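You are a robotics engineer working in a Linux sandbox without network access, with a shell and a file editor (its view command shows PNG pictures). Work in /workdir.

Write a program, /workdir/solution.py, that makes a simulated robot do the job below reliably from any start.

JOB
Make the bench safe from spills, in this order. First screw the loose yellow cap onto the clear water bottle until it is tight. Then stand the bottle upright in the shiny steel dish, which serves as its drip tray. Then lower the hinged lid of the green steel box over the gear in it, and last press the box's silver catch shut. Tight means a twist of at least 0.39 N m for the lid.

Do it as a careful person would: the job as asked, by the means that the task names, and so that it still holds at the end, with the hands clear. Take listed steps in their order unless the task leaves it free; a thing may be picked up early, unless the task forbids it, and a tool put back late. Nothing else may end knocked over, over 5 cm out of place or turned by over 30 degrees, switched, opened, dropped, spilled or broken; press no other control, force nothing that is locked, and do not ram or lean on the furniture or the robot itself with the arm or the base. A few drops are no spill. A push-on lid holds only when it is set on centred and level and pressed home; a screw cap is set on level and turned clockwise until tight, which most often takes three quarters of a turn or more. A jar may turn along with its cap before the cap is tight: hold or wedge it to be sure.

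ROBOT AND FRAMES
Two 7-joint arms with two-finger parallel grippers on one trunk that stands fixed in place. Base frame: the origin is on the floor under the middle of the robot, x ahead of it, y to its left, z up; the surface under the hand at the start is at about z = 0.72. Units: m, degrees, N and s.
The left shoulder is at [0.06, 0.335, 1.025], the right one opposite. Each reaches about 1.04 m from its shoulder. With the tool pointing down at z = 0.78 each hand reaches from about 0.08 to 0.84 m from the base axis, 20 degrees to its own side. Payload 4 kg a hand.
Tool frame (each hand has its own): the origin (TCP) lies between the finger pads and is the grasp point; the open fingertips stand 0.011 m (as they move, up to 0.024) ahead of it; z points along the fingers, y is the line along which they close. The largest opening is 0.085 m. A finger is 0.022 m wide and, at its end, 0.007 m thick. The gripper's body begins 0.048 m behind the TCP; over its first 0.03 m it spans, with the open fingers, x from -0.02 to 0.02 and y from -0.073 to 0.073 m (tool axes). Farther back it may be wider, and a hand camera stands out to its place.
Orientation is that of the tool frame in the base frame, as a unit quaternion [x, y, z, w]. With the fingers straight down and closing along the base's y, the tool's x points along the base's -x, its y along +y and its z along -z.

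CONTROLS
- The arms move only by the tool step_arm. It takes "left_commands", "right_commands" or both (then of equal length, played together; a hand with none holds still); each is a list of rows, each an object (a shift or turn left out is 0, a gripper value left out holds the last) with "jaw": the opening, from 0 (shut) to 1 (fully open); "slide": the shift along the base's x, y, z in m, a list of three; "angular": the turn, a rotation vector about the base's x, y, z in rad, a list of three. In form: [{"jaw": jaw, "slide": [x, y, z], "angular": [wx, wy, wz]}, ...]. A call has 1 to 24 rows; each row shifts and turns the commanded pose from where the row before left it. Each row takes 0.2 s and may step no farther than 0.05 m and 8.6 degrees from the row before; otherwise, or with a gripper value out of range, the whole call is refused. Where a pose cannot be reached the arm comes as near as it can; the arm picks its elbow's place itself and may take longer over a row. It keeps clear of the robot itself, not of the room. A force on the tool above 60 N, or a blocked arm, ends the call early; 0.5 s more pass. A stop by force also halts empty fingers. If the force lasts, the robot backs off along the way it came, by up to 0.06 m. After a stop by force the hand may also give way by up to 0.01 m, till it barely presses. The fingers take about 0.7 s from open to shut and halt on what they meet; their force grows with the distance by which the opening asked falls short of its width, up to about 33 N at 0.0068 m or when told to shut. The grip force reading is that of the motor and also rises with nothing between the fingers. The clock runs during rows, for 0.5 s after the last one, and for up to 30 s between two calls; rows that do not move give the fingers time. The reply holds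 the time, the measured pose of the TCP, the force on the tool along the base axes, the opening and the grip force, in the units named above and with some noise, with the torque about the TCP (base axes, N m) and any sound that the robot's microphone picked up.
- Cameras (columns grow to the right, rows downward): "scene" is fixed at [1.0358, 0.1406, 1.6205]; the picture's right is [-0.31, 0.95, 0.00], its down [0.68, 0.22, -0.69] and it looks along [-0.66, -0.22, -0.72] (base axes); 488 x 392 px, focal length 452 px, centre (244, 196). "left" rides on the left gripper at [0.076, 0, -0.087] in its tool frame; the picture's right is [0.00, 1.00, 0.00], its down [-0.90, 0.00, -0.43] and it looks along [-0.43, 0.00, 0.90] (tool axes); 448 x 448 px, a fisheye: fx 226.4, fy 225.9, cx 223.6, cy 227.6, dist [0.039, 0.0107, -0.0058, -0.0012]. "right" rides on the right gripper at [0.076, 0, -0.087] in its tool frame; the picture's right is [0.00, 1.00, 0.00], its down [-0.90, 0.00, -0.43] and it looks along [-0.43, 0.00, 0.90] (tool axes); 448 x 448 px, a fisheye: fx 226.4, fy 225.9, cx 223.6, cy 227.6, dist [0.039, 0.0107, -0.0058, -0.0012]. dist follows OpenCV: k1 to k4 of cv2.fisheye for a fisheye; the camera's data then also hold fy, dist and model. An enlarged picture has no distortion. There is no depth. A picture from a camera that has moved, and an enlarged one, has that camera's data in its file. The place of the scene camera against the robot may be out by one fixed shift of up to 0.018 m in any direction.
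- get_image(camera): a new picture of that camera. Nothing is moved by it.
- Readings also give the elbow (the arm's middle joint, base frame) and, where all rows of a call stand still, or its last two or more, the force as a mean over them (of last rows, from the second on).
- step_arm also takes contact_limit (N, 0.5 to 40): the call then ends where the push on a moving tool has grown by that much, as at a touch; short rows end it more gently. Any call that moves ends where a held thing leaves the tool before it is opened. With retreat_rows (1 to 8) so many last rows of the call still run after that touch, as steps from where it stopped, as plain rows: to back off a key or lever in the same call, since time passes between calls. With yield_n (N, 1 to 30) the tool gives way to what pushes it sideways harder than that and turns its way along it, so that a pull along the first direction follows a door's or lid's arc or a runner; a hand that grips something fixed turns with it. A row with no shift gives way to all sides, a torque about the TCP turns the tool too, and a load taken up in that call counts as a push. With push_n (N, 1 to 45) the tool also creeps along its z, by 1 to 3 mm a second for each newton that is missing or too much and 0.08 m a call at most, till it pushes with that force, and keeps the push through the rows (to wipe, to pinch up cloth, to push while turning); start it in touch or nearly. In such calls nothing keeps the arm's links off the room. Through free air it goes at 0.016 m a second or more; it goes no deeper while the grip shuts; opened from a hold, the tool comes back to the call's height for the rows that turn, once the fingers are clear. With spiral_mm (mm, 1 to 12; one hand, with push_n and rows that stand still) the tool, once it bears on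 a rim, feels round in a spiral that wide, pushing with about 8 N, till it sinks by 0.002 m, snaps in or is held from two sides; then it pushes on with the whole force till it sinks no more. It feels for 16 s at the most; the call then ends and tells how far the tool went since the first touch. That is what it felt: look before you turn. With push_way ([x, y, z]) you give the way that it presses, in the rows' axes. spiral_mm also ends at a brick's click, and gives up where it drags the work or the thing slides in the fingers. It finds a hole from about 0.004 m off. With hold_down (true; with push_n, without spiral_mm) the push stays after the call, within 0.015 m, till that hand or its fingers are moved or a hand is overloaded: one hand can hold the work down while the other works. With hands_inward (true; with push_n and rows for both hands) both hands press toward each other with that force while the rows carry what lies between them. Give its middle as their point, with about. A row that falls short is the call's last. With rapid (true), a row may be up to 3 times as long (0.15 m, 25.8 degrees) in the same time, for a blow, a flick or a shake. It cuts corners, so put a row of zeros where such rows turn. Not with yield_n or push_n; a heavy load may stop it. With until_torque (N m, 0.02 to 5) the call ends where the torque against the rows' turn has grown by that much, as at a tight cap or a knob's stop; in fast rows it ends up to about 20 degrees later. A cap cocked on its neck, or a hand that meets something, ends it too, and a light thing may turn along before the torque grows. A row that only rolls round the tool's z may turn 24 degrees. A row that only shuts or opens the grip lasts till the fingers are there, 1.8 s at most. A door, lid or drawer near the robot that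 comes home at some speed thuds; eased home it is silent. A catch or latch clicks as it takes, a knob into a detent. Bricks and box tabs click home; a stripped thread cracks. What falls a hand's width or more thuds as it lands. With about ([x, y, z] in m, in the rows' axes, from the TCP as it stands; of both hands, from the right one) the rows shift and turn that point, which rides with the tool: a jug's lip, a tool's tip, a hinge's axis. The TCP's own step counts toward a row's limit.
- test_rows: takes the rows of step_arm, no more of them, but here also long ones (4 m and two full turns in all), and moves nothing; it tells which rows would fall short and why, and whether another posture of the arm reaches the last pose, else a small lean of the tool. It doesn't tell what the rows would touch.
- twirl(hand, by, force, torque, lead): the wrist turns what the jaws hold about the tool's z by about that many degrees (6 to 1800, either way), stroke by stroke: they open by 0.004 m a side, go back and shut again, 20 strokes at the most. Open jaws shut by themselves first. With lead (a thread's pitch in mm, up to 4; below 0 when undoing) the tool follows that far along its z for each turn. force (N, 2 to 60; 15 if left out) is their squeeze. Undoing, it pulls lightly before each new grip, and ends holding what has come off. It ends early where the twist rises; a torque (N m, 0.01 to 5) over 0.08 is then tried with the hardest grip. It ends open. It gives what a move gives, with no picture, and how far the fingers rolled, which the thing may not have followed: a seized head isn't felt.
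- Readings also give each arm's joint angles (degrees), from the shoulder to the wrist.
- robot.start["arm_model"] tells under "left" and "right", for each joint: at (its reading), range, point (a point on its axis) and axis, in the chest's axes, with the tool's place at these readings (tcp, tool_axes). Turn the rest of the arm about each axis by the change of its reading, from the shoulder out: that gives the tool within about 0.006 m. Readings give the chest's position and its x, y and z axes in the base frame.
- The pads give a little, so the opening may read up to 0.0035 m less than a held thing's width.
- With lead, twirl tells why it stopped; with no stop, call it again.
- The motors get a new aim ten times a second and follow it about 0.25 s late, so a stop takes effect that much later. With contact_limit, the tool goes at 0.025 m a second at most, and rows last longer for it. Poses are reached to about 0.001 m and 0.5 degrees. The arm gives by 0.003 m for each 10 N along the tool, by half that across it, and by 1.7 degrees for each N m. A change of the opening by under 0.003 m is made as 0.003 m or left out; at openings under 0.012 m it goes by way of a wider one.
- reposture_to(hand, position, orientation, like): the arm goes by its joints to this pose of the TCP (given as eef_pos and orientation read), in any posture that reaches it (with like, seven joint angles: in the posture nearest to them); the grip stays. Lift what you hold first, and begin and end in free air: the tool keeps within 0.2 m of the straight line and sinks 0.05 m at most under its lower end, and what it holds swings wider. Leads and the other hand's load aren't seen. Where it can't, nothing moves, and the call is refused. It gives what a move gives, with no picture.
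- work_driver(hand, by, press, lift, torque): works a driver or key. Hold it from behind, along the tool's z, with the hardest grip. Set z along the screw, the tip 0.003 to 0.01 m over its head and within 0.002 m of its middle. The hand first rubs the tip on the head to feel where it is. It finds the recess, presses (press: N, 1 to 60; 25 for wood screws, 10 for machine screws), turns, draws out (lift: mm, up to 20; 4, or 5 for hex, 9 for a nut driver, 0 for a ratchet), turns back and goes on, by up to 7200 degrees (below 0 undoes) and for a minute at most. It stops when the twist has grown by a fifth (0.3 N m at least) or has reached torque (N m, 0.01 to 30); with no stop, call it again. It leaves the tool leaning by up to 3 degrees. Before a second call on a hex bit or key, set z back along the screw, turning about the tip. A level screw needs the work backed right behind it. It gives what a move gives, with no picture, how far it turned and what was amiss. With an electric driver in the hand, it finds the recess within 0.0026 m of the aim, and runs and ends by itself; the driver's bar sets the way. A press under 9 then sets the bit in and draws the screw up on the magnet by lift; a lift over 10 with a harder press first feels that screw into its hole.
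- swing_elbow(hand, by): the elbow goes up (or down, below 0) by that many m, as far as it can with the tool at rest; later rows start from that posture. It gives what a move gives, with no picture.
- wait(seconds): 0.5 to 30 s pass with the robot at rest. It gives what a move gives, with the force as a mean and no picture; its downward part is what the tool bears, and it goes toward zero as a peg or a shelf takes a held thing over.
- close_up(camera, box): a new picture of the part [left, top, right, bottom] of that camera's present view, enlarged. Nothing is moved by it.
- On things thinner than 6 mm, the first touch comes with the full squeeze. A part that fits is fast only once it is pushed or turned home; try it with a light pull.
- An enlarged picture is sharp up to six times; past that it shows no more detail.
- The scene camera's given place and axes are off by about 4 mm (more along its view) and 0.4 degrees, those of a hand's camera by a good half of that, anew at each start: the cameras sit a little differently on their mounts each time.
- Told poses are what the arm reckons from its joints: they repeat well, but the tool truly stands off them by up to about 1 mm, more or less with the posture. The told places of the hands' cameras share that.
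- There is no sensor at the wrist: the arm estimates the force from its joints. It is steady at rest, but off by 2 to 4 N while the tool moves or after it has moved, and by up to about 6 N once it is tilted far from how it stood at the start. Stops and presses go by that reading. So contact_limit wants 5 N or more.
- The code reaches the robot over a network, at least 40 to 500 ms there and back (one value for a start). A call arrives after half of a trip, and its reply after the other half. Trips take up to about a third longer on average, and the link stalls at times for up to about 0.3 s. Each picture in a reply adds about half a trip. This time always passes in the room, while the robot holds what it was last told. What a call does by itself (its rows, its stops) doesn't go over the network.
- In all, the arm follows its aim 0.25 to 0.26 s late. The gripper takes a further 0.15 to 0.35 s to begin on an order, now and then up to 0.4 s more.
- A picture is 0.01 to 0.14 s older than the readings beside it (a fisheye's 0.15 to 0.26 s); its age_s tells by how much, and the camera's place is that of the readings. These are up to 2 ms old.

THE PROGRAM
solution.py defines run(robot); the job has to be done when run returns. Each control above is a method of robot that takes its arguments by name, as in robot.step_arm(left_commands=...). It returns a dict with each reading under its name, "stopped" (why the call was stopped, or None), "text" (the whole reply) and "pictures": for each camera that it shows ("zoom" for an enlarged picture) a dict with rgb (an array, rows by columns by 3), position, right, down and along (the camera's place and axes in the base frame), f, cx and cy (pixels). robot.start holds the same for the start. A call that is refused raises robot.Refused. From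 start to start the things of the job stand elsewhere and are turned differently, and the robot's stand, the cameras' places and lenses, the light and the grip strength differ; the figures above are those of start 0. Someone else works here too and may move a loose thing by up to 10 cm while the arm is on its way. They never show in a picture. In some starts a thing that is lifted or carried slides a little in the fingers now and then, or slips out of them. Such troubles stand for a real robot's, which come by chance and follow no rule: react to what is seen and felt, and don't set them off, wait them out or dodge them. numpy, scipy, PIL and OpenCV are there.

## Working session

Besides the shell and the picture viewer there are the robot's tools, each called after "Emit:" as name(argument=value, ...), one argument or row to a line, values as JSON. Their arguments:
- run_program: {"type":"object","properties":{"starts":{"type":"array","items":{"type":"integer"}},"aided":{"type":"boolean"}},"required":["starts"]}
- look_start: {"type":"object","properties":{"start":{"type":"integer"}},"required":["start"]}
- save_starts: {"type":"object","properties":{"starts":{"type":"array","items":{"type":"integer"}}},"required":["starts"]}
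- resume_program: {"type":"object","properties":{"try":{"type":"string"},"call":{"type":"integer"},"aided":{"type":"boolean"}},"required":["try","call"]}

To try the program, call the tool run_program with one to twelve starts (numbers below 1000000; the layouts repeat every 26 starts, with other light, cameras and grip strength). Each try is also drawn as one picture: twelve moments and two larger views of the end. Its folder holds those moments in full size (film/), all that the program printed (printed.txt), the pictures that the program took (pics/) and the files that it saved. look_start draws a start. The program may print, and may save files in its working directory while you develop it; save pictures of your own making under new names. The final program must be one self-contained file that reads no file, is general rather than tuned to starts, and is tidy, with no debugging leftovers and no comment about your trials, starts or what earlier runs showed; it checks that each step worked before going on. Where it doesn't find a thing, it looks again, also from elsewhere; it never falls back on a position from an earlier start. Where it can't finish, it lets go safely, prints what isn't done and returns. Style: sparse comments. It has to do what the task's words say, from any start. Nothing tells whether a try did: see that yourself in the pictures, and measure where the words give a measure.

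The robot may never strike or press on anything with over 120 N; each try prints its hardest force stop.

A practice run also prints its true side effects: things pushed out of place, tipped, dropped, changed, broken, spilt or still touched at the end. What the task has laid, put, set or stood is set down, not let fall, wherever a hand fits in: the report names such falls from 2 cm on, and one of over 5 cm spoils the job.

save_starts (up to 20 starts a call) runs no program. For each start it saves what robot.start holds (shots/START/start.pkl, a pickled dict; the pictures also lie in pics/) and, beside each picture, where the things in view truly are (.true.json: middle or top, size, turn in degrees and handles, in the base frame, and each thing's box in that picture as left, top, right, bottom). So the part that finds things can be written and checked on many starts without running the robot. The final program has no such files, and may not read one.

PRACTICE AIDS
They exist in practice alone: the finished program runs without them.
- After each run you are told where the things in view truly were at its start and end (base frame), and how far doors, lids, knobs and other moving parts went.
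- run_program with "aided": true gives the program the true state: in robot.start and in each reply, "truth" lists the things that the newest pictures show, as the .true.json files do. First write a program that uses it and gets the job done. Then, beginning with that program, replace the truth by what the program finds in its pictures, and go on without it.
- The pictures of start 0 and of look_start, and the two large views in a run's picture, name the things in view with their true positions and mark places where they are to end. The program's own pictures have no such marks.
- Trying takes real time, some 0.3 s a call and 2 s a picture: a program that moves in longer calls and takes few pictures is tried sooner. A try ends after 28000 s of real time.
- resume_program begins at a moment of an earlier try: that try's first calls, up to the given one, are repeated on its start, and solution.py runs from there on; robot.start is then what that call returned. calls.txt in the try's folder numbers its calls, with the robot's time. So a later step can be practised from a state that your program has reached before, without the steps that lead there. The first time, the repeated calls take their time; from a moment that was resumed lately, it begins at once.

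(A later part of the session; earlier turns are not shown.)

```bash
cd /workdir && cat dev/job.py
```

```text
# ---------------------------------------------------------------- the arms

SHOULDER = {"left": np.array([0.06, 0.335]), "right": np.array([0.06, -0.335])}
FULL_OPENING = 0.085
TIP_AHEAD = 0.0225
TOUCH_N = 6
# Balls (x, y, z, radius in the tool frame) that fill the half-open hand: fingers, knuckles, body, camera, wrist.
HAND_BALLS = np.array([[0, -0.031, 0.01, 0.013], [0, 0.031, 0.01, 0.013], [0, -0.045, -0.05, 0.025],
                       [0, 0.045, -0.05, 0.025], [0, 0, -0.11, 0.045], [0.072, 0, -0.095, 0.03],
                       [0, 0, -0.2, 0.05], [0, 0, -0.28, 0.06]])
HOLD_PITCH = 30
HOLD_POSTURE = [-45, 58, -25, 100, -45, 50, -42]


class Setback(Exception):
    """A step went wrong in a way that letting go and looking again may mend."""


def tool(yaw, pitch=90):
    """Fingers pointing pitch degrees below the level, toward yaw, with the camera on the near side."""
    return about_z(yaw) * Rot.from_euler("y", pitch - 90, degrees=True) * Rot.from_quat([0, 1, 0, 0])


def heading(rot):
    """The yaw of a tool, counted within the turn that the left wrist can make."""
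    y = rot.apply([0, 1, 0])
    return (np.degrees(np.arctan2(-y[0], y[1])) + 45) % 360 - 45


def toward(yaw):
    return about_z(yaw).apply([1.0, 0, 0])


def apart(a, b):
    return np.linalg.norm(np.asarray(a)[..., :2] - np.asarray(b)[..., :2], axis=-1)


def from_segment(points, a, b):
    points, a, b = np.asarray(points)[..., :2], np.asarray(a)[..., :2], np.asarray(b)[..., :2]
    s = np.clip(np.sum((points - a) * (b - a), -1) / (np.sum((b - a) ** 2, -1) + 1e-12), 0, 1)
    return np.linalg.norm(points - a - s[..., None] * (b - a), axis=-1)


def bearing(v):
    return np.degrees(np.arctan2(v[1], v[0]))


def cells(points):
    index = np.rint((points[..., :2] - GRID[0, 0]) / GRID_STEP).astype(int).clip(0, np.array(GRID.shape[:2]) - 1)
    return index[..., 0], index[..., 1]


def hold_yaw(place):
    """The way to point at the bottle that leaves the right wrist at an easy distance from its shoulder."""
    d = place[:2] - SHOULDER["right"]
    reach, hand, wrist = np.linalg.norm(d), 0.27, 0.5
    cos = np.clip((reach ** 2 + hand ** 2 - wrist ** 2) / (2 * reach * hand), -0.3, np.cos(np.radians(35)))
    return bearing(d) + np.degrees(np.arccos(cos))


class Hand:
    def __init__(self, robot, name, readings):
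        self.robot, self.name, self.readings = robot, name, readings
        self.lens_shift = np.zeros(3)

    @property
    def pos(self):
        return np.array(self.readings[self.name + "_eef_pos"], float)

    @property
    def rot(self):
        return Rot.from_quat(self.readings[self.name + "_orientation"])

    @property
    def width(self):
        return self.readings[self.name + "_width"]

    def call(self, control, **arguments):
        reply = getattr(self.robot, control)(**arguments)
        self.readings.update(reply)
        return reply

    def play(self, rows, **options):
        for i in range(0, len(rows), 24):
            stopped = self.call("step_arm", **{self.name + "_commands": rows[i:i + 24]}, **options)["stopped"]
            if stopped:
                return stopped
        return None

    def rows_through(self, poses, step, turn):
        rows, pos, rot = [], self.pos, self.rot
        for goal, goal_rot in poses:
            yaw, goal_yaw = (heading(rot), heading(goal_rot)) if self.name == "left" else (0, 0)
            base = about_z(-yaw) * rot
            lean = (about_z(-goal_yaw) * goal_rot * base.inv()).as_rotvec()
            angle = np.degrees(np.linalg.norm(lean)) + abs(goal_yaw - yaw)
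            n = int(np.ceil(max(1, np.linalg.norm(goal - pos) / step, angle / turn)))
            way = [about_z(yaw + (goal_yaw - yaw) * s) * Rot.from_rotvec(lean * s) * base
                   for s in np.linspace(0, 1, n + 1)]
            rows += [{"slide": ((goal - pos) / n).tolist(), "angular": (b * a.inv()).as_rotvec().tolist()}
                     for a, b in zip(way, way[1:])]
            pos, rot = goal, goal_rot
        return rows

    def follow(self, poses, step=0.04, turn=8):
        goal, rot = poses[-1]
        for way in (poses, poses[-1:]):
            stopped = self.play(self.rows_through(way, step, turn))
            if stopped:
                raise Setback(f"the {self.name} hand was {stopped}")
            if np.linalg.norm(goal - self.pos) < 0.005 and (rot * self.rot.inv()).magnitude() < 0.06:
                return
        raise Setback(f"the {self.name} hand cannot reach {np.round(goal, 3)}")

    def go(self, goal, rot=None, **options):
        self.follow([(np.array(goal, float), self.rot if rot is None else rot)], **options)

    def go_exactly(self, goal, rot, **options):
        for _ in range(3):
            self.go(goal, rot, **options)
            if np.linalg.norm(goal - self.pos) < 0.0006:
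                break

    def rise(self, z, **options):
        if self.pos[2] < z - 0.003:
            self.go(at_height(self.pos, z), **options)

    def withdraw(self, z, rot=None):
        """Rises toward z as far as the arm allows, drawing back a little if it is stretched."""
        out = self.pos[:2] - SHOULDER[self.name]
        goal = at_height(SHOULDER[self.name] + out * min(1.0, 0.6 / np.linalg.norm(out)), z)
        if self.pos[2] < z - 0.003:
            self.play(self.rows_through([(goal, self.rot if rot is None else rot)], 0.04, 8))

    def feel(self, goal, rot=None, step=0.002):
        """Creeps toward the goal; tells whether it touched something on the way."""
        rows = self.rows_through([(np.array(goal, float), self.rot if rot is None else rot)], step, 2)
        return self.play(rows, contact_limit=TOUCH_N) is not None

    def open_to(self, width):
        self.play([{"jaw": min(1.0, width / FULL_OPENING)}])

    def reposture(self, goal, rot, like):
        reply = self.call("reposture_to", hand=self.name, position=[float(v) for v in goal],
                          orientation=rot.as_quat().tolist(), like=like)
        if reply["stopped"]:
            raise Setback(f"the {self.name} arm was {reply['stopped']}")

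    def corrected(self, pic):
        pic = {k: np.asarray(v) if isinstance(v, list) else v for k, v in pic.items()}
        return dict(pic, position=pic["position"] + self.rot.apply(self.lens_shift))

    def look(self):
        return self.corrected(self.robot.get_image(camera=self.name)["pictures"][self.name])

    def zoom(self, pic, place, radius):
        """An enlarged picture of a ball of this radius in the present view."""
        size = pic["rgb"].shape[0]
        half = int(np.clip(pic["f"] * radius / np.linalg.norm(place - pic["position"]), 38, size / 2 - 1))
        u, v = (int(c) for c in np.clip(project(pic, place), half, size - half))
        reply = self.robot.close_up(camera=self.name, box=[u - half, v - half, u + half, v + half])
        return self.corrected(reply["pictures"]["zoom"])


# ---------------------------------------------------------------- the job

LOOKOUT = {"left": ([0.48, 0.25, 1.12], tool(10, 80), [11, 12, 0, 84, 0, 74, 158]),
           "right": ([0.52, -0.38, 1.12], tool(-25, 80), [-5, 15, 0, 82, 0, 75, 160])}
VIEWPOINTS = [("left", *LOOKOUT["left"][:2]), ("right", *LOOKOUT["right"][:2]),
              ("left", [0.50, 0.04, 1.12], tool(-10, 80)), ("right", [0.60, -0.16, 1.12], tool(-5, 78)),
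              ("right", [0.42, -0.20, 1.16], tool(-10, 90)), ("right", [0.66, -0.32, 1.10], tool(-25, 80)),
              ("left", [0.62, 0.08, 1.10], tool(-10, 80)), ("left", [0.42, 0.15, 1.16], tool(0, 90))]
DISH_LOOKOUT = ([0.50, 0.0, 1.16], tool(-22, 76))
CLOSE_ROUNDS = [0.008, 0.004, 0.002, 0.0013]
ALL_ROUNDS = [0.012, 0.008, 0.004, 0.002, 0.002]
LOOSE = [0.008, 0.008, 0.008, 0, 0, 0]
LEFT_REACH, WRIST_REACH = 0.63, 0.7
CAPPING_YAW = 45
TIPPING_YAW, TIPPING_PITCHES = 165, (55, 145)
ALL_YAWS = range(0, 271, 15)
CARRY_Z = 1.0
OVER_RIM = DISH_H + 0.025
TORQUE = 0.6
ATTEMPTS = 12


def lid_pose(box, angle):
    """The left hand with the lid's tab between its fingers, coming in from the side of the box."""
    t, pitch = np.radians([angle, np.interp(angle, [15, 45, LID_OPEN], [35, 42, 80])])
    along, normal = np.array([-np.cos(t), 0, np.sin(t)]), np.array([np.sin(t), 0, np.cos(t)])
    z = np.cos(pitch) * toward(-80) - np.sin(pitch) * UP
    y = unit(normal - z * (normal @ z))
    x = np.cross(y, z)
    corner = TAB_REACH * along + [0, TAB_END, 0]
    tcp = corner + np.interp(angle, [10, 60], [-0.0045, 0]) * x + 0.011 * y - (TIP_AHEAD - 0.014) * z
    return placed(box, tcp), Rot.from_rotvec(box[3:]) * Rot.from_matrix(np.c_[x, y, z])


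def catch_pose(box, angle, z, gap=0.0):
    """Shut fingers beside the catch's tongue when that has turned by angle from open."""
    tcp = [CATCH_X, 0, 0] + 0.018 * toward(angle - 90) - (0.011 + gap) * toward(angle)
    return at_height(placed(box, tcp), z), tool(np.degrees(box[5]) + 90 + angle)


class Job:
    def __init__(self, robot):
        readings = dict(robot.start)
        self.left, self.right = Hand(robot, "left", readings), Hand(robot, "right", readings)
        self.bottle = self.cap = self.dish = self.box = self.bare = self.neck_sight = None
        self.capped = False
        self.holding_bottle = self.bottle_lifted = self.holding_cap = False

    # ------------------------------------------------------------ looking

    def measure_cap(self, hand, pic, guess):
        """The cap near the guess: its middle, the bearing of its axis if it stands on edge, and if it lies right."""
        pic = hand.zoom(pic, guess, 0.04)
        flat = on_plane(pic, guess, TABLE + CAP_H / 2)
        pose, share = fit([pic], yellow, cap_outline, level(flat), LOOSE, ALL_ROUNDS)
        if share > 0.8 and abs(pose[2] - flat[2]) < 0.022:
            return on_plane(pic, pose[:3], flat[2]), None, not looks_hollow(pic, pose[:3])
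        upright = on_plane(pic, guess, TABLE + CAP_R)
        turns = [Rot.from_euler("yz", [90, bearing(pic["position"] - upright) + yaw], degrees=True)
                 for yaw in range(-75, 76, 30)]
        pose, share = max((fit([pic], yellow, cap_outline, np.r_[upright, turn.as_rotvec()],
                               [0.004, 0.008, 0.008, 0.3, 0, 0], ALL_ROUNDS) for turn in turns), key=lambda f: f[1])
        if share > 0.8:
            return on_plane(pic, pose[:3], upright[2]), bearing(Rot.from_rotvec(pose[3:]).apply(UP)), False
        return None, None, False

    def bottle_top(self, foot):
        """Where the bottle shows yellow: its neck ring, or the cap over that."""
        return foot + (RING_Z + CAP_TIGHT * self.capped) * UP

    def measure_top(self, hand, pic, foot, least=0.55):
        top, outline = self.bottle_top(foot), capped_outline if self.capped else ring_outline
        pose, share = fit([hand.zoom(pic, top, 0.04)], yellow, outline, level(top), LOOSE, ALL_ROUNDS)
        return pose[:3] if share > least and abs(pose[2] - top[2]) < 0.022 else None

    def measure_bottle(self, hand, pic, foot):
        """The foot of the upright bottle near this guess, from a picture taken above it."""
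        top = self.measure_top(hand, pic, foot)
        return None if top is None else at_height(on_plane(pic, top, self.bottle_top(foot)[2]), foot[2])

    def bottle_stands(self, play):
        """Whether the right camera, from the side, sees the bottle's top within this play of its place."""
        pic = self.right.look()
        top = self.measure_top(self.right, pic, self.bottle, least=0.35)
        if top is None:
            return False
        off, sight = top - self.bottle_top(self.bottle), unit(top - pic["position"])
        return np.linalg.norm(np.cross(off, sight)) < play and abs(off @ sight) < play + 0.016

    def search_bottle(self, hand, pic):
        for self.capped in (True, False):
            score = cap_score(pic, self.bottle_top(TABLE * UP)[2]) - 0.5 if self.capped else ring_score(pic)
            for guess in peaks(score, TABLE, 0.17):
                foot = self.measure_bottle(hand, pic, guess) if apart(guess, pic["position"]) < 0.5 else None
                if foot is not None:
                    return foot
        return None

    def search_cap(self, hand, pic):
        z = TABLE + CAP_H / 2
        for guess in peaks(cap_score(pic, z), z, 0.3):
            cap = self.measure_cap(hand, pic, guess)[0]
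            if cap is not None:
                return cap
        return None

    def measure_box(self, pics, lid_angle, guess=None):
        guess = search_box(pics, lid_angle) if guess is None else guess
        return fit(pics, olive, box_outline(lid_angle), guess, [0.02, 0.02, 0, 0, 0, 0.1], [0.02, 0.012, 0.007])

    def to_lookout(self, hand):
        hand.withdraw(1.08)
        hand.reposture(*LOOKOUT[hand.name])

    def survey(self):
        """Finds the bottle, the cap, the dish and the box, from as many viewpoints as it takes."""
        if self.holding_bottle:
            raise Setback("the right hand still holds the bottle")
        self.bottle = self.cap = self.dish = self.box = None
        self.bare = np.zeros(GRID.shape[:2], bool)
        for hand in sorted((self.left, self.right), key=lambda h: -abs(h.pos[1])):
            self.to_lookout(hand)
        rims = []
        for name, position, rot in VIEWPOINTS:
            hand, other = (self.left, self.right) if name == "left" else (self.right, self.left)
            if apart(other.pos, position) < 0.33:
                other.go(*LOOKOUT[other.name][:2])
            hand.go(position, rot)
            pic = hand.look()
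            self.bare |= bare_mat(pic)
            rims.append(dish_score(pic))
            if self.bottle is None:
                self.bottle = self.search_bottle(hand, pic)
            if self.cap is None and not self.capped:
                self.cap = self.search_cap(hand, pic)
            if self.box is None and name == "left":
                box, share = self.measure_box([pic], LID_OPEN)
                self.box = box if share > 0.5 else None
            if len(rims) >= 4:
                self.dish = next(iter(peaks(np.sort(rims, 0)[-2:].mean(0), TABLE + DISH_FLOOR, 0.42)), None)
                found = {"bottle": self.bottle, "cap": self.bottle if self.capped else self.cap,
                         "dish": self.dish, "box": self.box}
                missing = [thing for thing, place in found.items() if place is None]
                if not missing:
                    return
        raise Setback("cannot find the " + " or the ".join(missing))

    def from_box(self, points):
        """How far points lie from the box and from the space under its open lid."""
        local = (np.asarray(points)[..., :2] - self.box[:2]) @ about_z(np.degrees(self.box[5])).as_matrix()[:2, :2]
        return np.linalg.norm((np.abs(local - [-0.065, 0]) - [0.11, BOX_HALF]).clip(0), axis=-1)

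    def from_clutter(self):
        """A map of the distance to the nearest thing on the bench other than the bottle and the cap."""
        bare = self.bare | (apart(GRID, self.bottle) < 0.06)
< truncated lines 322-497 >
...  return axis, lies_right

    def shut_on_cap(self):
        self.left.open_to(0)
        if abs(self.left.width - 2 * CAP_R) > 0.004:
            raise Setback("the fingers missed the cap")
        self.holding_cap = True

    def tipping_spot(self):
        cost = apart(GRID, self.cap) + 20 * sum(lack.clip(0) for lack in (
            0.05 - self.from_clutter(), np.abs(apart(GRID, SHOULDER["left"]) - 0.545) - 0.015,
            0.1 - self.from_box(GRID), 0.15 - apart(GRID, self.bottle), GRID[..., 1] - self.box[1]))
        return GRID[np.unravel_index(cost.argmin(), cost.shape)]

    def tip_cap(self, axis):
        """Turns the cap by a quarter about the line of the grip: from flat onto its edge, or from there down flat."""
        left, flat, start = self.left, axis is None, self.cap
        yaws = ALL_YAWS if flat else [(axis + half + 45) % 360 - 45 for half in (0, 180)]
        first = tool(self.clearest(yaws, TIPPING_PITCHES[:1], TIPPING_YAW), TIPPING_PITCHES[0])
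        self.cap = at_height(self.tipping_spot(), TABLE + (CAP_R if flat else CAP_H / 2))
        second = tool(self.clearest(range(105, 211, 15), TIPPING_PITCHES, TIPPING_YAW), TIPPING_PITCHES[1])
        # The cap is taken just inside the corner of the pads that is lowest while it lies flat.
        hold = [0.011 if flat else -0.011, 0, TIP_AHEAD] + 0.005 * (first if flat else second).inv().apply(UP)
        grip, rest = start - first.apply(hold), self.cap - second.apply(hold)
        left.rise(CARRY_Z)
        left.follow([(at_height(grip, CARRY_Z), tool(heading(first))), (grip + 0.06 * UP, tool(heading(first))),
                     (grip + 0.035 * UP, first)])
        left.feel(grip, first)
        self.shut_on_cap()
        left.go(grip + 0.035 * UP, step=0.01)
        if abs(heading(first) - heading(second)) > 20 or apart(grip, rest) > 0.06:
            left.follow([(grip + 0.07 * UP, tool(heading(first))), (at_height(grip, CARRY_Z), tool(heading(first))),
                         (at_height(rest, CARRY_Z), tool(heading(second))), (rest + 0.07 * UP, tool(heading(second)))],
                        step=0.025)
        left.go(rest + 0.025 * UP, second, turn=6)
        left.feel(rest - 0.008 * UP, second)
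        left.open_to(0.04)
        self.holding_cap = False
        left.rise(TABLE + 0.07, step=0.015)
        left.follow([(at_height(self.cap, z), tool(heading(second))) for z in (TABLE + 0.11, CARRY_Z)])

    def pick_cap(self):
        left = self.left
        for _ in range(6):
            left.open_to(0.052)
            rot = tool(self.clearest(ALL_YAWS, [90], CAPPING_YAW))
            left.go(at_height(self.cap, CARRY_Z), rot)
            self.look_at_cap(0.15, rot)
            axis, lies_right = self.look_at_cap(0.075, rot)
            if lies_right:
                break
            self.tip_cap(axis)
        else:
            raise Setback("cannot turn the cap open side down")
        self.look_at_cap(0.05, rot)
        left.go(at_height(self.cap, TABLE + 0.045), rot)
        if not left.feel(at_height(self.cap, TABLE + 0.012), rot) or left.pos[2] > TABLE + 0.026:
            raise Setback("the fingers did not come down on the bench around the cap")
        left.go(at_height(self.cap, left.pos[2] + 0.004), rot)
        self.shut_on_cap()
        # The cap's known height tells how the camera sits along its line of sight to the neck.
        left.lens_shift += (self.cap_in_hand()[2] - self.cap[2]) * self.neck_sight / self.neck_sight[2]
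        left.rise(CARRY_Z, step=0.02)

    def cap_in_hand(self):
        left = self.left
        guess = np.r_[left.pos + left.rot.apply([0, 0, 0.018]), (left.rot * tool(0).inv()).as_rotvec()]
        pic = left.zoom(left.look(), guess[:3], 0.03)
        pose, share = fit([pic], yellow, cap_outline, guess, [0.006, 0.002, 0.006, 0, 0.2, 0], [0.012, *CLOSE_ROUNDS])
        if share < 0.42 or abs(left.width - 2 * CAP_R) > 0.004:
            raise Setback("the cap is not held as it should be")
        return pose

    def line_up_cap(self, neck):
        """Brings the cap down to just over the neck, level and centred; gives how far it is below the TCP."""
        left = self.left
        for gap in (0.024, 0.014, 0.004):
            cap = self.cap_in_hand()
            turn = about_z(CAPPING_YAW) * Rot.from_rotvec(cap[3:]).inv()
            if turn.magnitude() < 0.04:
                turn = Rot.identity()
            hang = turn.apply(left.pos - cap[:3])
            left.go(neck + (CAP_ON_RIM + gap) * UP + hang, turn * left.rot, step=0.008, turn=4)
        return hang[2]

    def seat_cap(self, neck):
        left = self.left
        half_way = neck[2] + (CAP_SEATED + CAP_ON_RIM) / 2
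        for _ in range(3):
            left.go(at_height(neck, CARRY_Z), tool(CAPPING_YAW), step=0.02)
            hang = self.line_up_cap(neck)
            if not left.feel(at_height(left.pos, neck[2] + hang + CAP_SEATED - 0.007)):
                raise Setback("the cap met no neck")
            if left.pos[2] - hang > half_way:
                left.play([{}] * 3, push_n=8, spiral_mm=4)
            if left.pos[2] - hang < half_way:
                left.open_to(0.047)
                self.holding_cap, self.capped = False, True
                return
            left.go(left.pos + 0.014 * UP, step=0.008)
        raise Setback("the cap does not go onto the neck")

    def cap_on_neck(self, guess):
        left = self.left
        pose, share = fit([left.zoom(left.look(), guess, 0.026)], yellow, cap_top_outline, level(guess),
                          [0.004, 0.004, 0.004, 0, 0, 0], CLOSE_ROUNDS)
        if share < 0.6:
            raise Setback("the cap does not sit on the neck")
        return pose[:3]

    def tighten(self, neck):
        left = self.left
        start = self.cap_on_neck(neck + CAP_SEATED * UP)
        left.go_exactly(at_height(neck, start[2] + 0.0195), tool(CAPPING_YAW), step=0.008)
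        for _ in range(3):
            reply = left.call("twirl", hand="left", by=540, force=20, torque=TORQUE, lead=3)
            if "rose to the torque" in reply["text"]:
                break
        else:
            raise Setback(f"the cap does not tighten: {reply['stopped']}")
        left.open_to(0.047)
        left.go(at_height(neck, start[2] + 0.0195), tool(CAPPING_YAW))
        end = self.cap_on_neck(neck + CAP_TIGHT * UP)
        if start[2] - end[2] < 0.0015 and end[2] - neck[2] > CAP_TIGHT + 0.001:
            raise Setback("the cap binds before it is down")
        left.open_to(FULL_OPENING)
        left.rise(1.08)

    # ------------------------------------------------------------ the four steps

    def screw_cap_on(self):
        self.survey()
        self.locate_bottle()
        self.grip_bottle()
        self.move_to_work_spot()
        if self.capped:
            neck = self.bottle + RING_Z * UP
            self.left.open_to(0.047)
            self.left.go(at_height(neck, CARRY_Z), tool(CAPPING_YAW))
            neck = at_height(self.cap_on_neck(neck + CAP_SEATED * UP), neck[2])
        else:
            neck = self.measure_neck()
            self.pick_cap()
            self.seat_cap(neck)
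        self.tighten(neck)

    def stand_in_dish(self):
        left, right = self.left, self.right
        if not self.holding_bottle:
            self.survey()
            self.locate_bottle()
            if apart(self.bottle, self.dish) < 0.022:
                return
            self.grip_bottle()
        left.go(*DISH_LOOKOUT)
        for _ in range(4):
            self.carry_bottle(at_height(self.dish, TABLE + OVER_RIM))
            score = sum(dish_score(hand.look()) for hand in (left, right))
            seen = peaks(score, self.dish[2], 0.48, near=self.dish)
            if not seen:
                raise Setback("cannot see the dish under the bottle")
            moved, self.dish = apart(seen[0], self.dish), seen[0]
            if moved < 0.012:
                break
        self.lower_bottle(self.dish)
        self.release_bottle()
        self.back_off_bottle()
        stands = self.bottle_stands(0.015)
        right.withdraw(1.05)
        if not stands:
            raise Setback("the bottle does not stand upright in the dish")

    def view_box(self):
        """Looks at the box from above; gives whether its lid is down."""
        left, pics = self.left, []
        left.rise(1.03)
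        middle = at_height(placed(self.box, [-BOX_DEPTH / 2, 0, 0]), 1.03)
        for yaw in sorted((90, 270), key=lambda yaw: abs(yaw - heading(left.rot))):
            left.go(middle + 0.076 * toward(yaw), tool(yaw))
            pics.append(left.look())
        fits = {angle: self.measure_box(pics, angle) for angle in (0, LID_OPEN)}
        covered = {angle: self.lid_cover(pics, box, angle) * share for angle, (box, share) in fits.items()}
        angle = max(covered, key=covered.get)
        if covered[angle] < 0.4:
            raise Setback("cannot make out the box")
        self.box = fits[angle][0]
        return angle == 0

    @staticmethod
    def lid_cover(pics, box, angle):
        """The share of the lid's face that looks olive, were it at this angle."""
        reach, across = np.mgrid[0.02:0.15:0.01, -0.1:0.101:0.01].reshape(2, -1)
        t = np.radians(angle)
        points = placed(box, np.c_[-reach * np.cos(t), across, reach * np.sin(t)])
        return np.mean([sample(olive(pic), project(pic, points)[None]) > 0.3 for pic in pics])

    def check_box_in_place(self, lid_angle):
        box, share = self.measure_box([self.left.look()], lid_angle, self.box)
        if share < 0.3 or apart(box, self.box) > 0.008:
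            raise Setback("the box is no longer where it stood")

    def lower_lid(self):
        left = self.left
        left.open_to(0.043)
        if self.view_box():
            return
        tcp, rot = lid_pose(self.box, LID_OPEN)
        around_tab = tcp - rot.apply([0, 0.01, 0])
        left.go(around_tab - rot.apply([0, 0, 0.06]), rot)
        self.check_box_in_place(LID_OPEN)
        if left.feel(around_tab, rot):
            raise Setback("the fingers met the lid's edge")
        left.open_to(0.022)
        for angles in (np.arange(LID_OPEN, 17, -3), np.arange(16.5, 3.5, -1), np.linspace(3.5, -1.1, 24)):
            left.follow([lid_pose(self.box, a) for a in angles], step=0.01)
        left.open_to(0.043)
        left.go(left.pos - 0.03 * toward(np.degrees(self.box[5])), step=0.01)
        if not self.view_box():
            raise Setback("the lid is still up")

    def catch_is_shut(self, play):
        left = self.left
        yaw = np.degrees(self.box[5])
        pivot = placed(self.box, [CATCH_X, 0, 0.007])
        left.go(pivot + 0.085 * UP, tool(yaw + 180))
        pose, share = fit([left.zoom(left.look(), pivot, 0.03)], not_olive, tongue_outline, level(pivot, yaw),
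                          [0.003, 0.003, 0, 0, 0, 0.3], [0.005, 0.003, 0.002, 0.0015])
        return share > 0.7 and abs(np.degrees(pose[5]) - yaw) < play

    def shut_catch(self):
        left = self.left
        if left.width > 0.06 and not self.view_box():
            raise Setback("the lid is up")
        left.open_to(0)
        on_lid = placed(self.box, [CATCH_X + 0.02, -0.035, 0.003]) + 0.0244 * UP
        left.go(on_lid + 0.08 * UP, catch_pose(self.box, 0, 0)[1])
        self.check_box_in_place(0)
        left.go(on_lid + 0.012 * UP)
        if not left.feel(on_lid - 0.012 * UP) or abs(left.pos[2] - on_lid[2]) > 0.005:
            raise Setback("the lid does not lie flat on the box")
        z = left.pos[2] + 0.0012
        for end, play in ((93, 2), (97, 2.5), (102, 5)):
            left.rise(z + 0.03)
            tcp, rot = catch_pose(self.box, 0, z, gap=0.009)
            left.go(tcp + 0.03 * UP, rot)
            if left.feel(tcp, rot):
                raise Setback("the fingers met the catch from above")
            sweep = [catch_pose(self.box, a, z) for a in np.linspace(0, end, 25)]
            left.play(left.rows_through(sweep, 0.003, 8), contact_limit=8)
            left.rise(z + 0.04, step=0.008)
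            if self.catch_is_shut(play):
                left.rise(1.05)
                return
        raise Setback("the catch is not shut")

    # ------------------------------------------------------------ letting go

    def free_left(self):
        """Sets the cap back down if it is held, and takes the left hand clear."""
        left = self.left
        if self.holding_cap and left.width > 0.008:
            if apart(left.pos, self.cap) > 0.04:
                left.rise(CARRY_Z)
                left.go(at_height(self.cap, CARRY_Z), tool(self.clearest(ALL_YAWS, [90], CAPPING_YAW)), step=0.02)
            left.go(at_height(left.pos, min(left.pos[2], TABLE + 0.06)), step=0.02)
            left.feel(at_height(left.pos, TABLE + 0.005))
        self.holding_cap = False
        if left.pos[2] < 1.02:
            left.open_to(max(left.width, 0.047))
            left.play(left.rows_through([(left.pos - left.rot.apply([0, 0, 0.06]), left.rot)], 0.015, 8))
        left.withdraw(1.08, tool(heading(left.rot), 85))
        left.open_to(FULL_OPENING)

    def put_bottle_back(self):
        """Stands a bottle that is being carried where it last stood."""
        if self.bottle_lifted and self.right.width > 0.05:
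            if apart(self.right.pos, self.bottle) > 0.02:
                self.carry_bottle(at_height(self.bottle, TABLE + OVER_RIM))
            self.lower_bottle(self.bottle)

    def free_right(self):
        """Takes the right hand clear; a bottle that still hangs in it is first let down by touch."""
        right = self.right
        if self.holding_bottle and right.width > 0.015:
            if self.bottle_lifted:
                right.feel(at_height(right.pos, TABLE + GRIP_Z - 0.01))
            self.release_bottle()
        self.holding_bottle = self.bottle_lifted = False
        if right.pos[2] < 0.98:
            right.open_to(FULL_OPENING)
            self.back_off_bottle()
        right.withdraw(1.08)


def attempt(robot, what, action):
    try:
        action()
        return True
    except (Setback, robot.Refused) as trouble:
        print(f"Trying to {what}: {trouble}")
        return False


def run(robot):
    job = Job(robot)
    steps = [("screw the cap on", job.screw_cap_on), ("stand the bottle in the dish", job.stand_in_dish),
             ("lower the box's lid", job.lower_lid), ("press the catch shut", job.shut_catch)]
    for number, (what, step) in enumerate(steps):
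        for _ in range(ATTEMPTS):
            if attempt(robot, what, step):
                break
            attempt(robot, "take the left hand clear", job.free_left)
            attempt(robot, "put the bottle back", job.put_bottle_back)
            attempt(robot, "take the right hand clear", job.free_right)
        else:
            print("Not done: " + "; ".join(name for name, _ in steps[number:]))
            return
    print("Done: the bottle is capped and in its dish, the box is shut and latched.")
```

```bash
cd /workdir && sed -n 318,500p dev/job.py
```

```text
    def from_clutter(self):
        """A map of the distance to the nearest thing on the bench other than the bottle and the cap."""
        bare = self.bare | (apart(GRID, self.bottle) < 0.06)
        if self.cap is not None:
            bare |= apart(GRID, self.cap) < 0.03
        bare = cv2.morphologyEx(bare.astype(np.uint8), cv2.MORPH_CLOSE, np.ones((4, 4), np.uint8))
        room = cv2.distanceTransform(bare, cv2.DIST_L2, 5) * GRID_STEP
        return np.minimum.reduce([room, apart(GRID, self.dish) - DISH_R, self.from_box(GRID)])

    # ------------------------------------------------------------ the bottle

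    def locate_bottle(self):
        """A close look from above, with the bottle's top in the middle of the picture."""
        right = self.right
        if apart(self.left.pos, self.bottle) < 0.35:
            self.left.go(*LOOKOUT["left"][:2])
        if apart(self.bottle, self.dish) < DISH_R - BOTTLE_R:
            self.bottle = at_height(self.bottle, self.dish[2])
        rot = tool(bearing(self.bottle[:2] - SHOULDER["right"]) - 15, 70)
        right.go(self.bottle_top(self.bottle) - rot.apply([0, 0, 0.1]), rot)
        pic = right.look()
        foot = self.measure_bottle(right, pic, self.bottle)
        if foot is None:
            raise Setback("the bottle is no longer where it stood")
        self.bottle = foot
        right.withdraw(1.1)

    def grip_bottle(self):
        """Comes in from the side by stages, looking at each whether the bottle still stands there."""
        right = self.right
        yaw = hold_yaw(self.bottle)
        rot = tool(yaw, HOLD_PITCH)
        right.reposture(self.bottle + (GRIP_Z + 0.27) * UP - 0.11 * toward(yaw), rot, HOLD_POSTURE)
        for back, up in ((0.11, 0.16), (0.11, 0.05), (0.075, 0.045), (0.048, 0.045)):
            right.go(self.bottle + (GRIP_Z + up) * UP - back * toward(yaw), rot, step=0.03)
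            if not self.bottle_stands(0.009):
                raise Setback("the bottle is no longer where it stood")
        right.go(self.bottle + GRIP_Z * UP, rot, step=0.015)
        self.shut_on_bottle()

    def shut_on_bottle(self):
        right = self.right
        right.open_to(0)
        if not 0.05 < right.width < 0.07:
            raise Setback("the fingers missed the bottle")
        self.holding_bottle = True
        self.bottle = at_height(right.pos, self.bottle[2])
        right.lens_shift += right.rot.inv().apply(self.bottle - self.bottle_in_hand(swing=0)[0])

    def bottle_in_hand(self, swing=0.12):
        """The foot and the attitude of the held bottle, as its label shows that it now sits in the fingers."""
        right = self.right
        if right.width < 0.05:
            raise Setback("the bottle slipped out of the fingers")
        upright = right.rot * tool(0, HOLD_PITCH).inv()
        pic = right.zoom(right.look(), right.pos - upright.apply(0.045 * UP), 0.06)
        pose, share = max((fit([pic], label, label_outline,
                               np.r_[right.pos - upright.apply(slide * UP), upright.as_rotvec()],
                               [0.004, 0.003, 0.012, swing, swing, 0], [0.018, 0.01, 0.005, 0.002])
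                           for slide in (0, 0.02, 0.04)), key=lambda f: f[1])
        if share < 0.55:
            raise Setback("cannot make out the bottle in the fingers")
        return placed(pose, -GRIP_Z * UP), Rot.from_rotvec(pose[3:])

    def upright_at(self, place, foot, attitude):
        """The pose of the right hand that has the held bottle upright with its foot at this place."""
        turn = about_z(hold_yaw(place)) * attitude.inv()
        return place + turn.apply(self.right.pos - foot), turn * self.right.rot

    def carry_bottle(self, goal):
        """Takes the bottle's foot to the goal by short stages, lifting and righting it anew if it has slid."""
        right, self.bottle_lifted = self.right, True
        for _ in range(20):
            foot, attitude = self.bottle_in_hand()
            if foot[2] < goal[2] - 0.005:
                right.go(right.pos + (goal[2] - foot[2]) * UP, step=0.008)
                continue
            stages = np.ceil(np.linalg.norm(goal - foot) / 0.07)
            place = foot + (goal - foot) / stages
            right.go(*self.upright_at(place, foot, attitude), step=0.012, turn=3)
            if goal[2] < TABLE + DISH_H:
                self.bottle = at_height(place, TABLE)
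            if stages == 1:
                return
        raise Setback("the bottle keeps sliding in the fingers")

    def lower_bottle(self, floor):
        """Lowers the bottle till it stands upright on this floor."""
        right = self.right
        for _ in range(3):
            if not right.feel(*self.upright_at(floor + 0.008 * UP, *self.bottle_in_hand()), step=0.005):
                right.feel(*self.upright_at(floor - 0.008 * UP, *self.bottle_in_hand()))
            foot, attitude = self.bottle_in_hand()
            if attitude.apply(UP)[2] > np.cos(np.radians(4.5)) and abs(foot[2] - floor[2]) < 0.007:
                self.bottle, self.bottle_lifted = floor, False
                return
            right.go(right.pos + 0.012 * UP, step=0.006)
        raise Setback("the bottle does not come to stand upright")

    def work_spot(self):
        """The nearest bare place where the left hand gets at both the neck and the cap, and how high to carry."""
        room = self.from_clutter()
        spots, spot_room = GRID[::5, ::5].reshape(-1, 2), room[::5, ::5].ravel()
        way = self.bottle[:2] + np.linspace(0, 1, 40)[:, None, None] * (spots - self.bottle[:2])
        way_room = room[cells(way)]
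        blocked = way_room.min(0) < min(BOTTLE_R + 0.008, way_room[0, 0] - 0.003)
        cost = apart(spots, self.bottle) + 20 * (BOTTLE_R + 0.018 - spot_room).clip(0)
        cost += 20 * ((apart(spots, SHOULDER["left"]) - LEFT_REACH).clip(0) + (0.1 - self.from_box(spots)).clip(0)
                      + (0.37 - spots[:, 0]).clip(0) + (spots[:, 1] - 0.02).clip(0))
        if not self.capped:
            blocked |= from_segment(self.cap, self.bottle[:2], spots) < BOTTLE_R + CAP_R + 0.01
            arms = np.array([from_segment(self.cap, p, p - 0.3 * toward(hold_yaw(p))[:2]) for p in spots])
            cost += 20 * (0.13 - arms).clip(0)
        best = np.argmin(cost + 0.15 * blocked)
        return at_height(spots[best], TABLE), OVER_RIM if blocked[best] else 0.015

    def move_to_work_spot(self):
        right = self.right
        spot, lift = self.work_spot()
        if apart(spot, self.bottle) < 0.012:
            return
        self.carry_bottle(spot + lift * UP)
        self.lower_bottle(spot)
        self.release_bottle()
        right.go(spot + GRIP_Z * UP, tool(hold_yaw(spot), HOLD_PITCH), step=0.008, turn=3)
        self.shut_on_bottle()

    def release_bottle(self):
        self.right.open_to(2 * BOTTLE_R + 0.004)
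        self.right.open_to(FULL_OPENING)
        self.holding_bottle = False

    def back_off_bottle(self):
        right = self.right
        right.go(right.pos - 0.1 * toward(heading(right.rot)) + 0.04 * UP, step=0.02)

    # ------------------------------------------------------------ the cap

    def measure_neck(self):
        """The middle of the neck ring. Two views half a turn apart also tell how the left camera sits."""
        left, ring, seen = self.left, self.bottle + RING_Z * UP, []
        for yaw in (CAPPING_YAW + 180, CAPPING_YAW):
            left.go(at_height(self.bottle, CARRY_Z), tool(yaw))
            pic = left.zoom(left.look(), ring, 0.032)
            pose, share = fit([pic], yellow, ring_outline, level(ring), [0.01, 0.01, 0.01, 0, 0, 0],
                              [0.012, *CLOSE_ROUNDS])
            if share < 0.5:
                raise Setback("cannot make out the bottle's neck")
            seen.append((on_plane(pic, pose[:3], ring[2]), left.rot))
        neck = np.mean([p for p, _ in seen], 0)
        left.lens_shift += np.mean([rot.inv().apply(neck - p) for p, rot in seen], 0)
        self.neck_sight = left.rot.inv().apply(neck - pic["position"])
        return neck

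    def clearest(self, yaws, pitches, liked):
        """The yaw that keeps the left hand at the cap within reach and clearest of other things, at all these pitches."""
        room = self.from_clutter()
        right_wrist = self.bottle - 0.3 * toward(heading(self.right.rot))
        lid = [placed(self.box, [0.025, s * BOX_HALF, 0]) for s in (-1, 1)]

        def clearance(yaw, pitch):
            balls = self.cap + tool(yaw, pitch).apply(HAND_BALLS[:, :3] - [0, 0, TIP_AHEAD])
            things = [(room[cells(balls)], 0.045), (self.from_box(balls), BOX_H),
                      (from_segment(balls, *lid) - 0.03, 0.25),
                      (from_segment(balls, self.bottle, right_wrist) - 0.045, 0.26)]
            gaps = [np.maximum(beside, balls[:, 2] - TABLE - height) - HAND_BALLS[:, 3] for beside, height in things]
            spare = WRIST_REACH - apart(balls[-1], SHOULDER["left"])
            return min(np.min(gaps), spare, 0.012) + 0.1 * min(np.min(gaps[1:]), 0.04) - 1e-5 * abs(yaw - liked)

        return max(yaws, key=lambda yaw: min(clearance(yaw, pitch) for pitch in pitches))

    def look_at_cap(self, height, rot):
        left = self.left
        left.go(at_height(self.cap, TABLE + height), rot)
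        cap, axis, lies_right = self.measure_cap(left, left.look(), self.cap)
        if cap is None:
            raise Setback("the cap is no longer where it lay")
        self.cap = cap
        return axis, lies_right

    def shut_on_cap(self):
        self.left.open_to(0)
```

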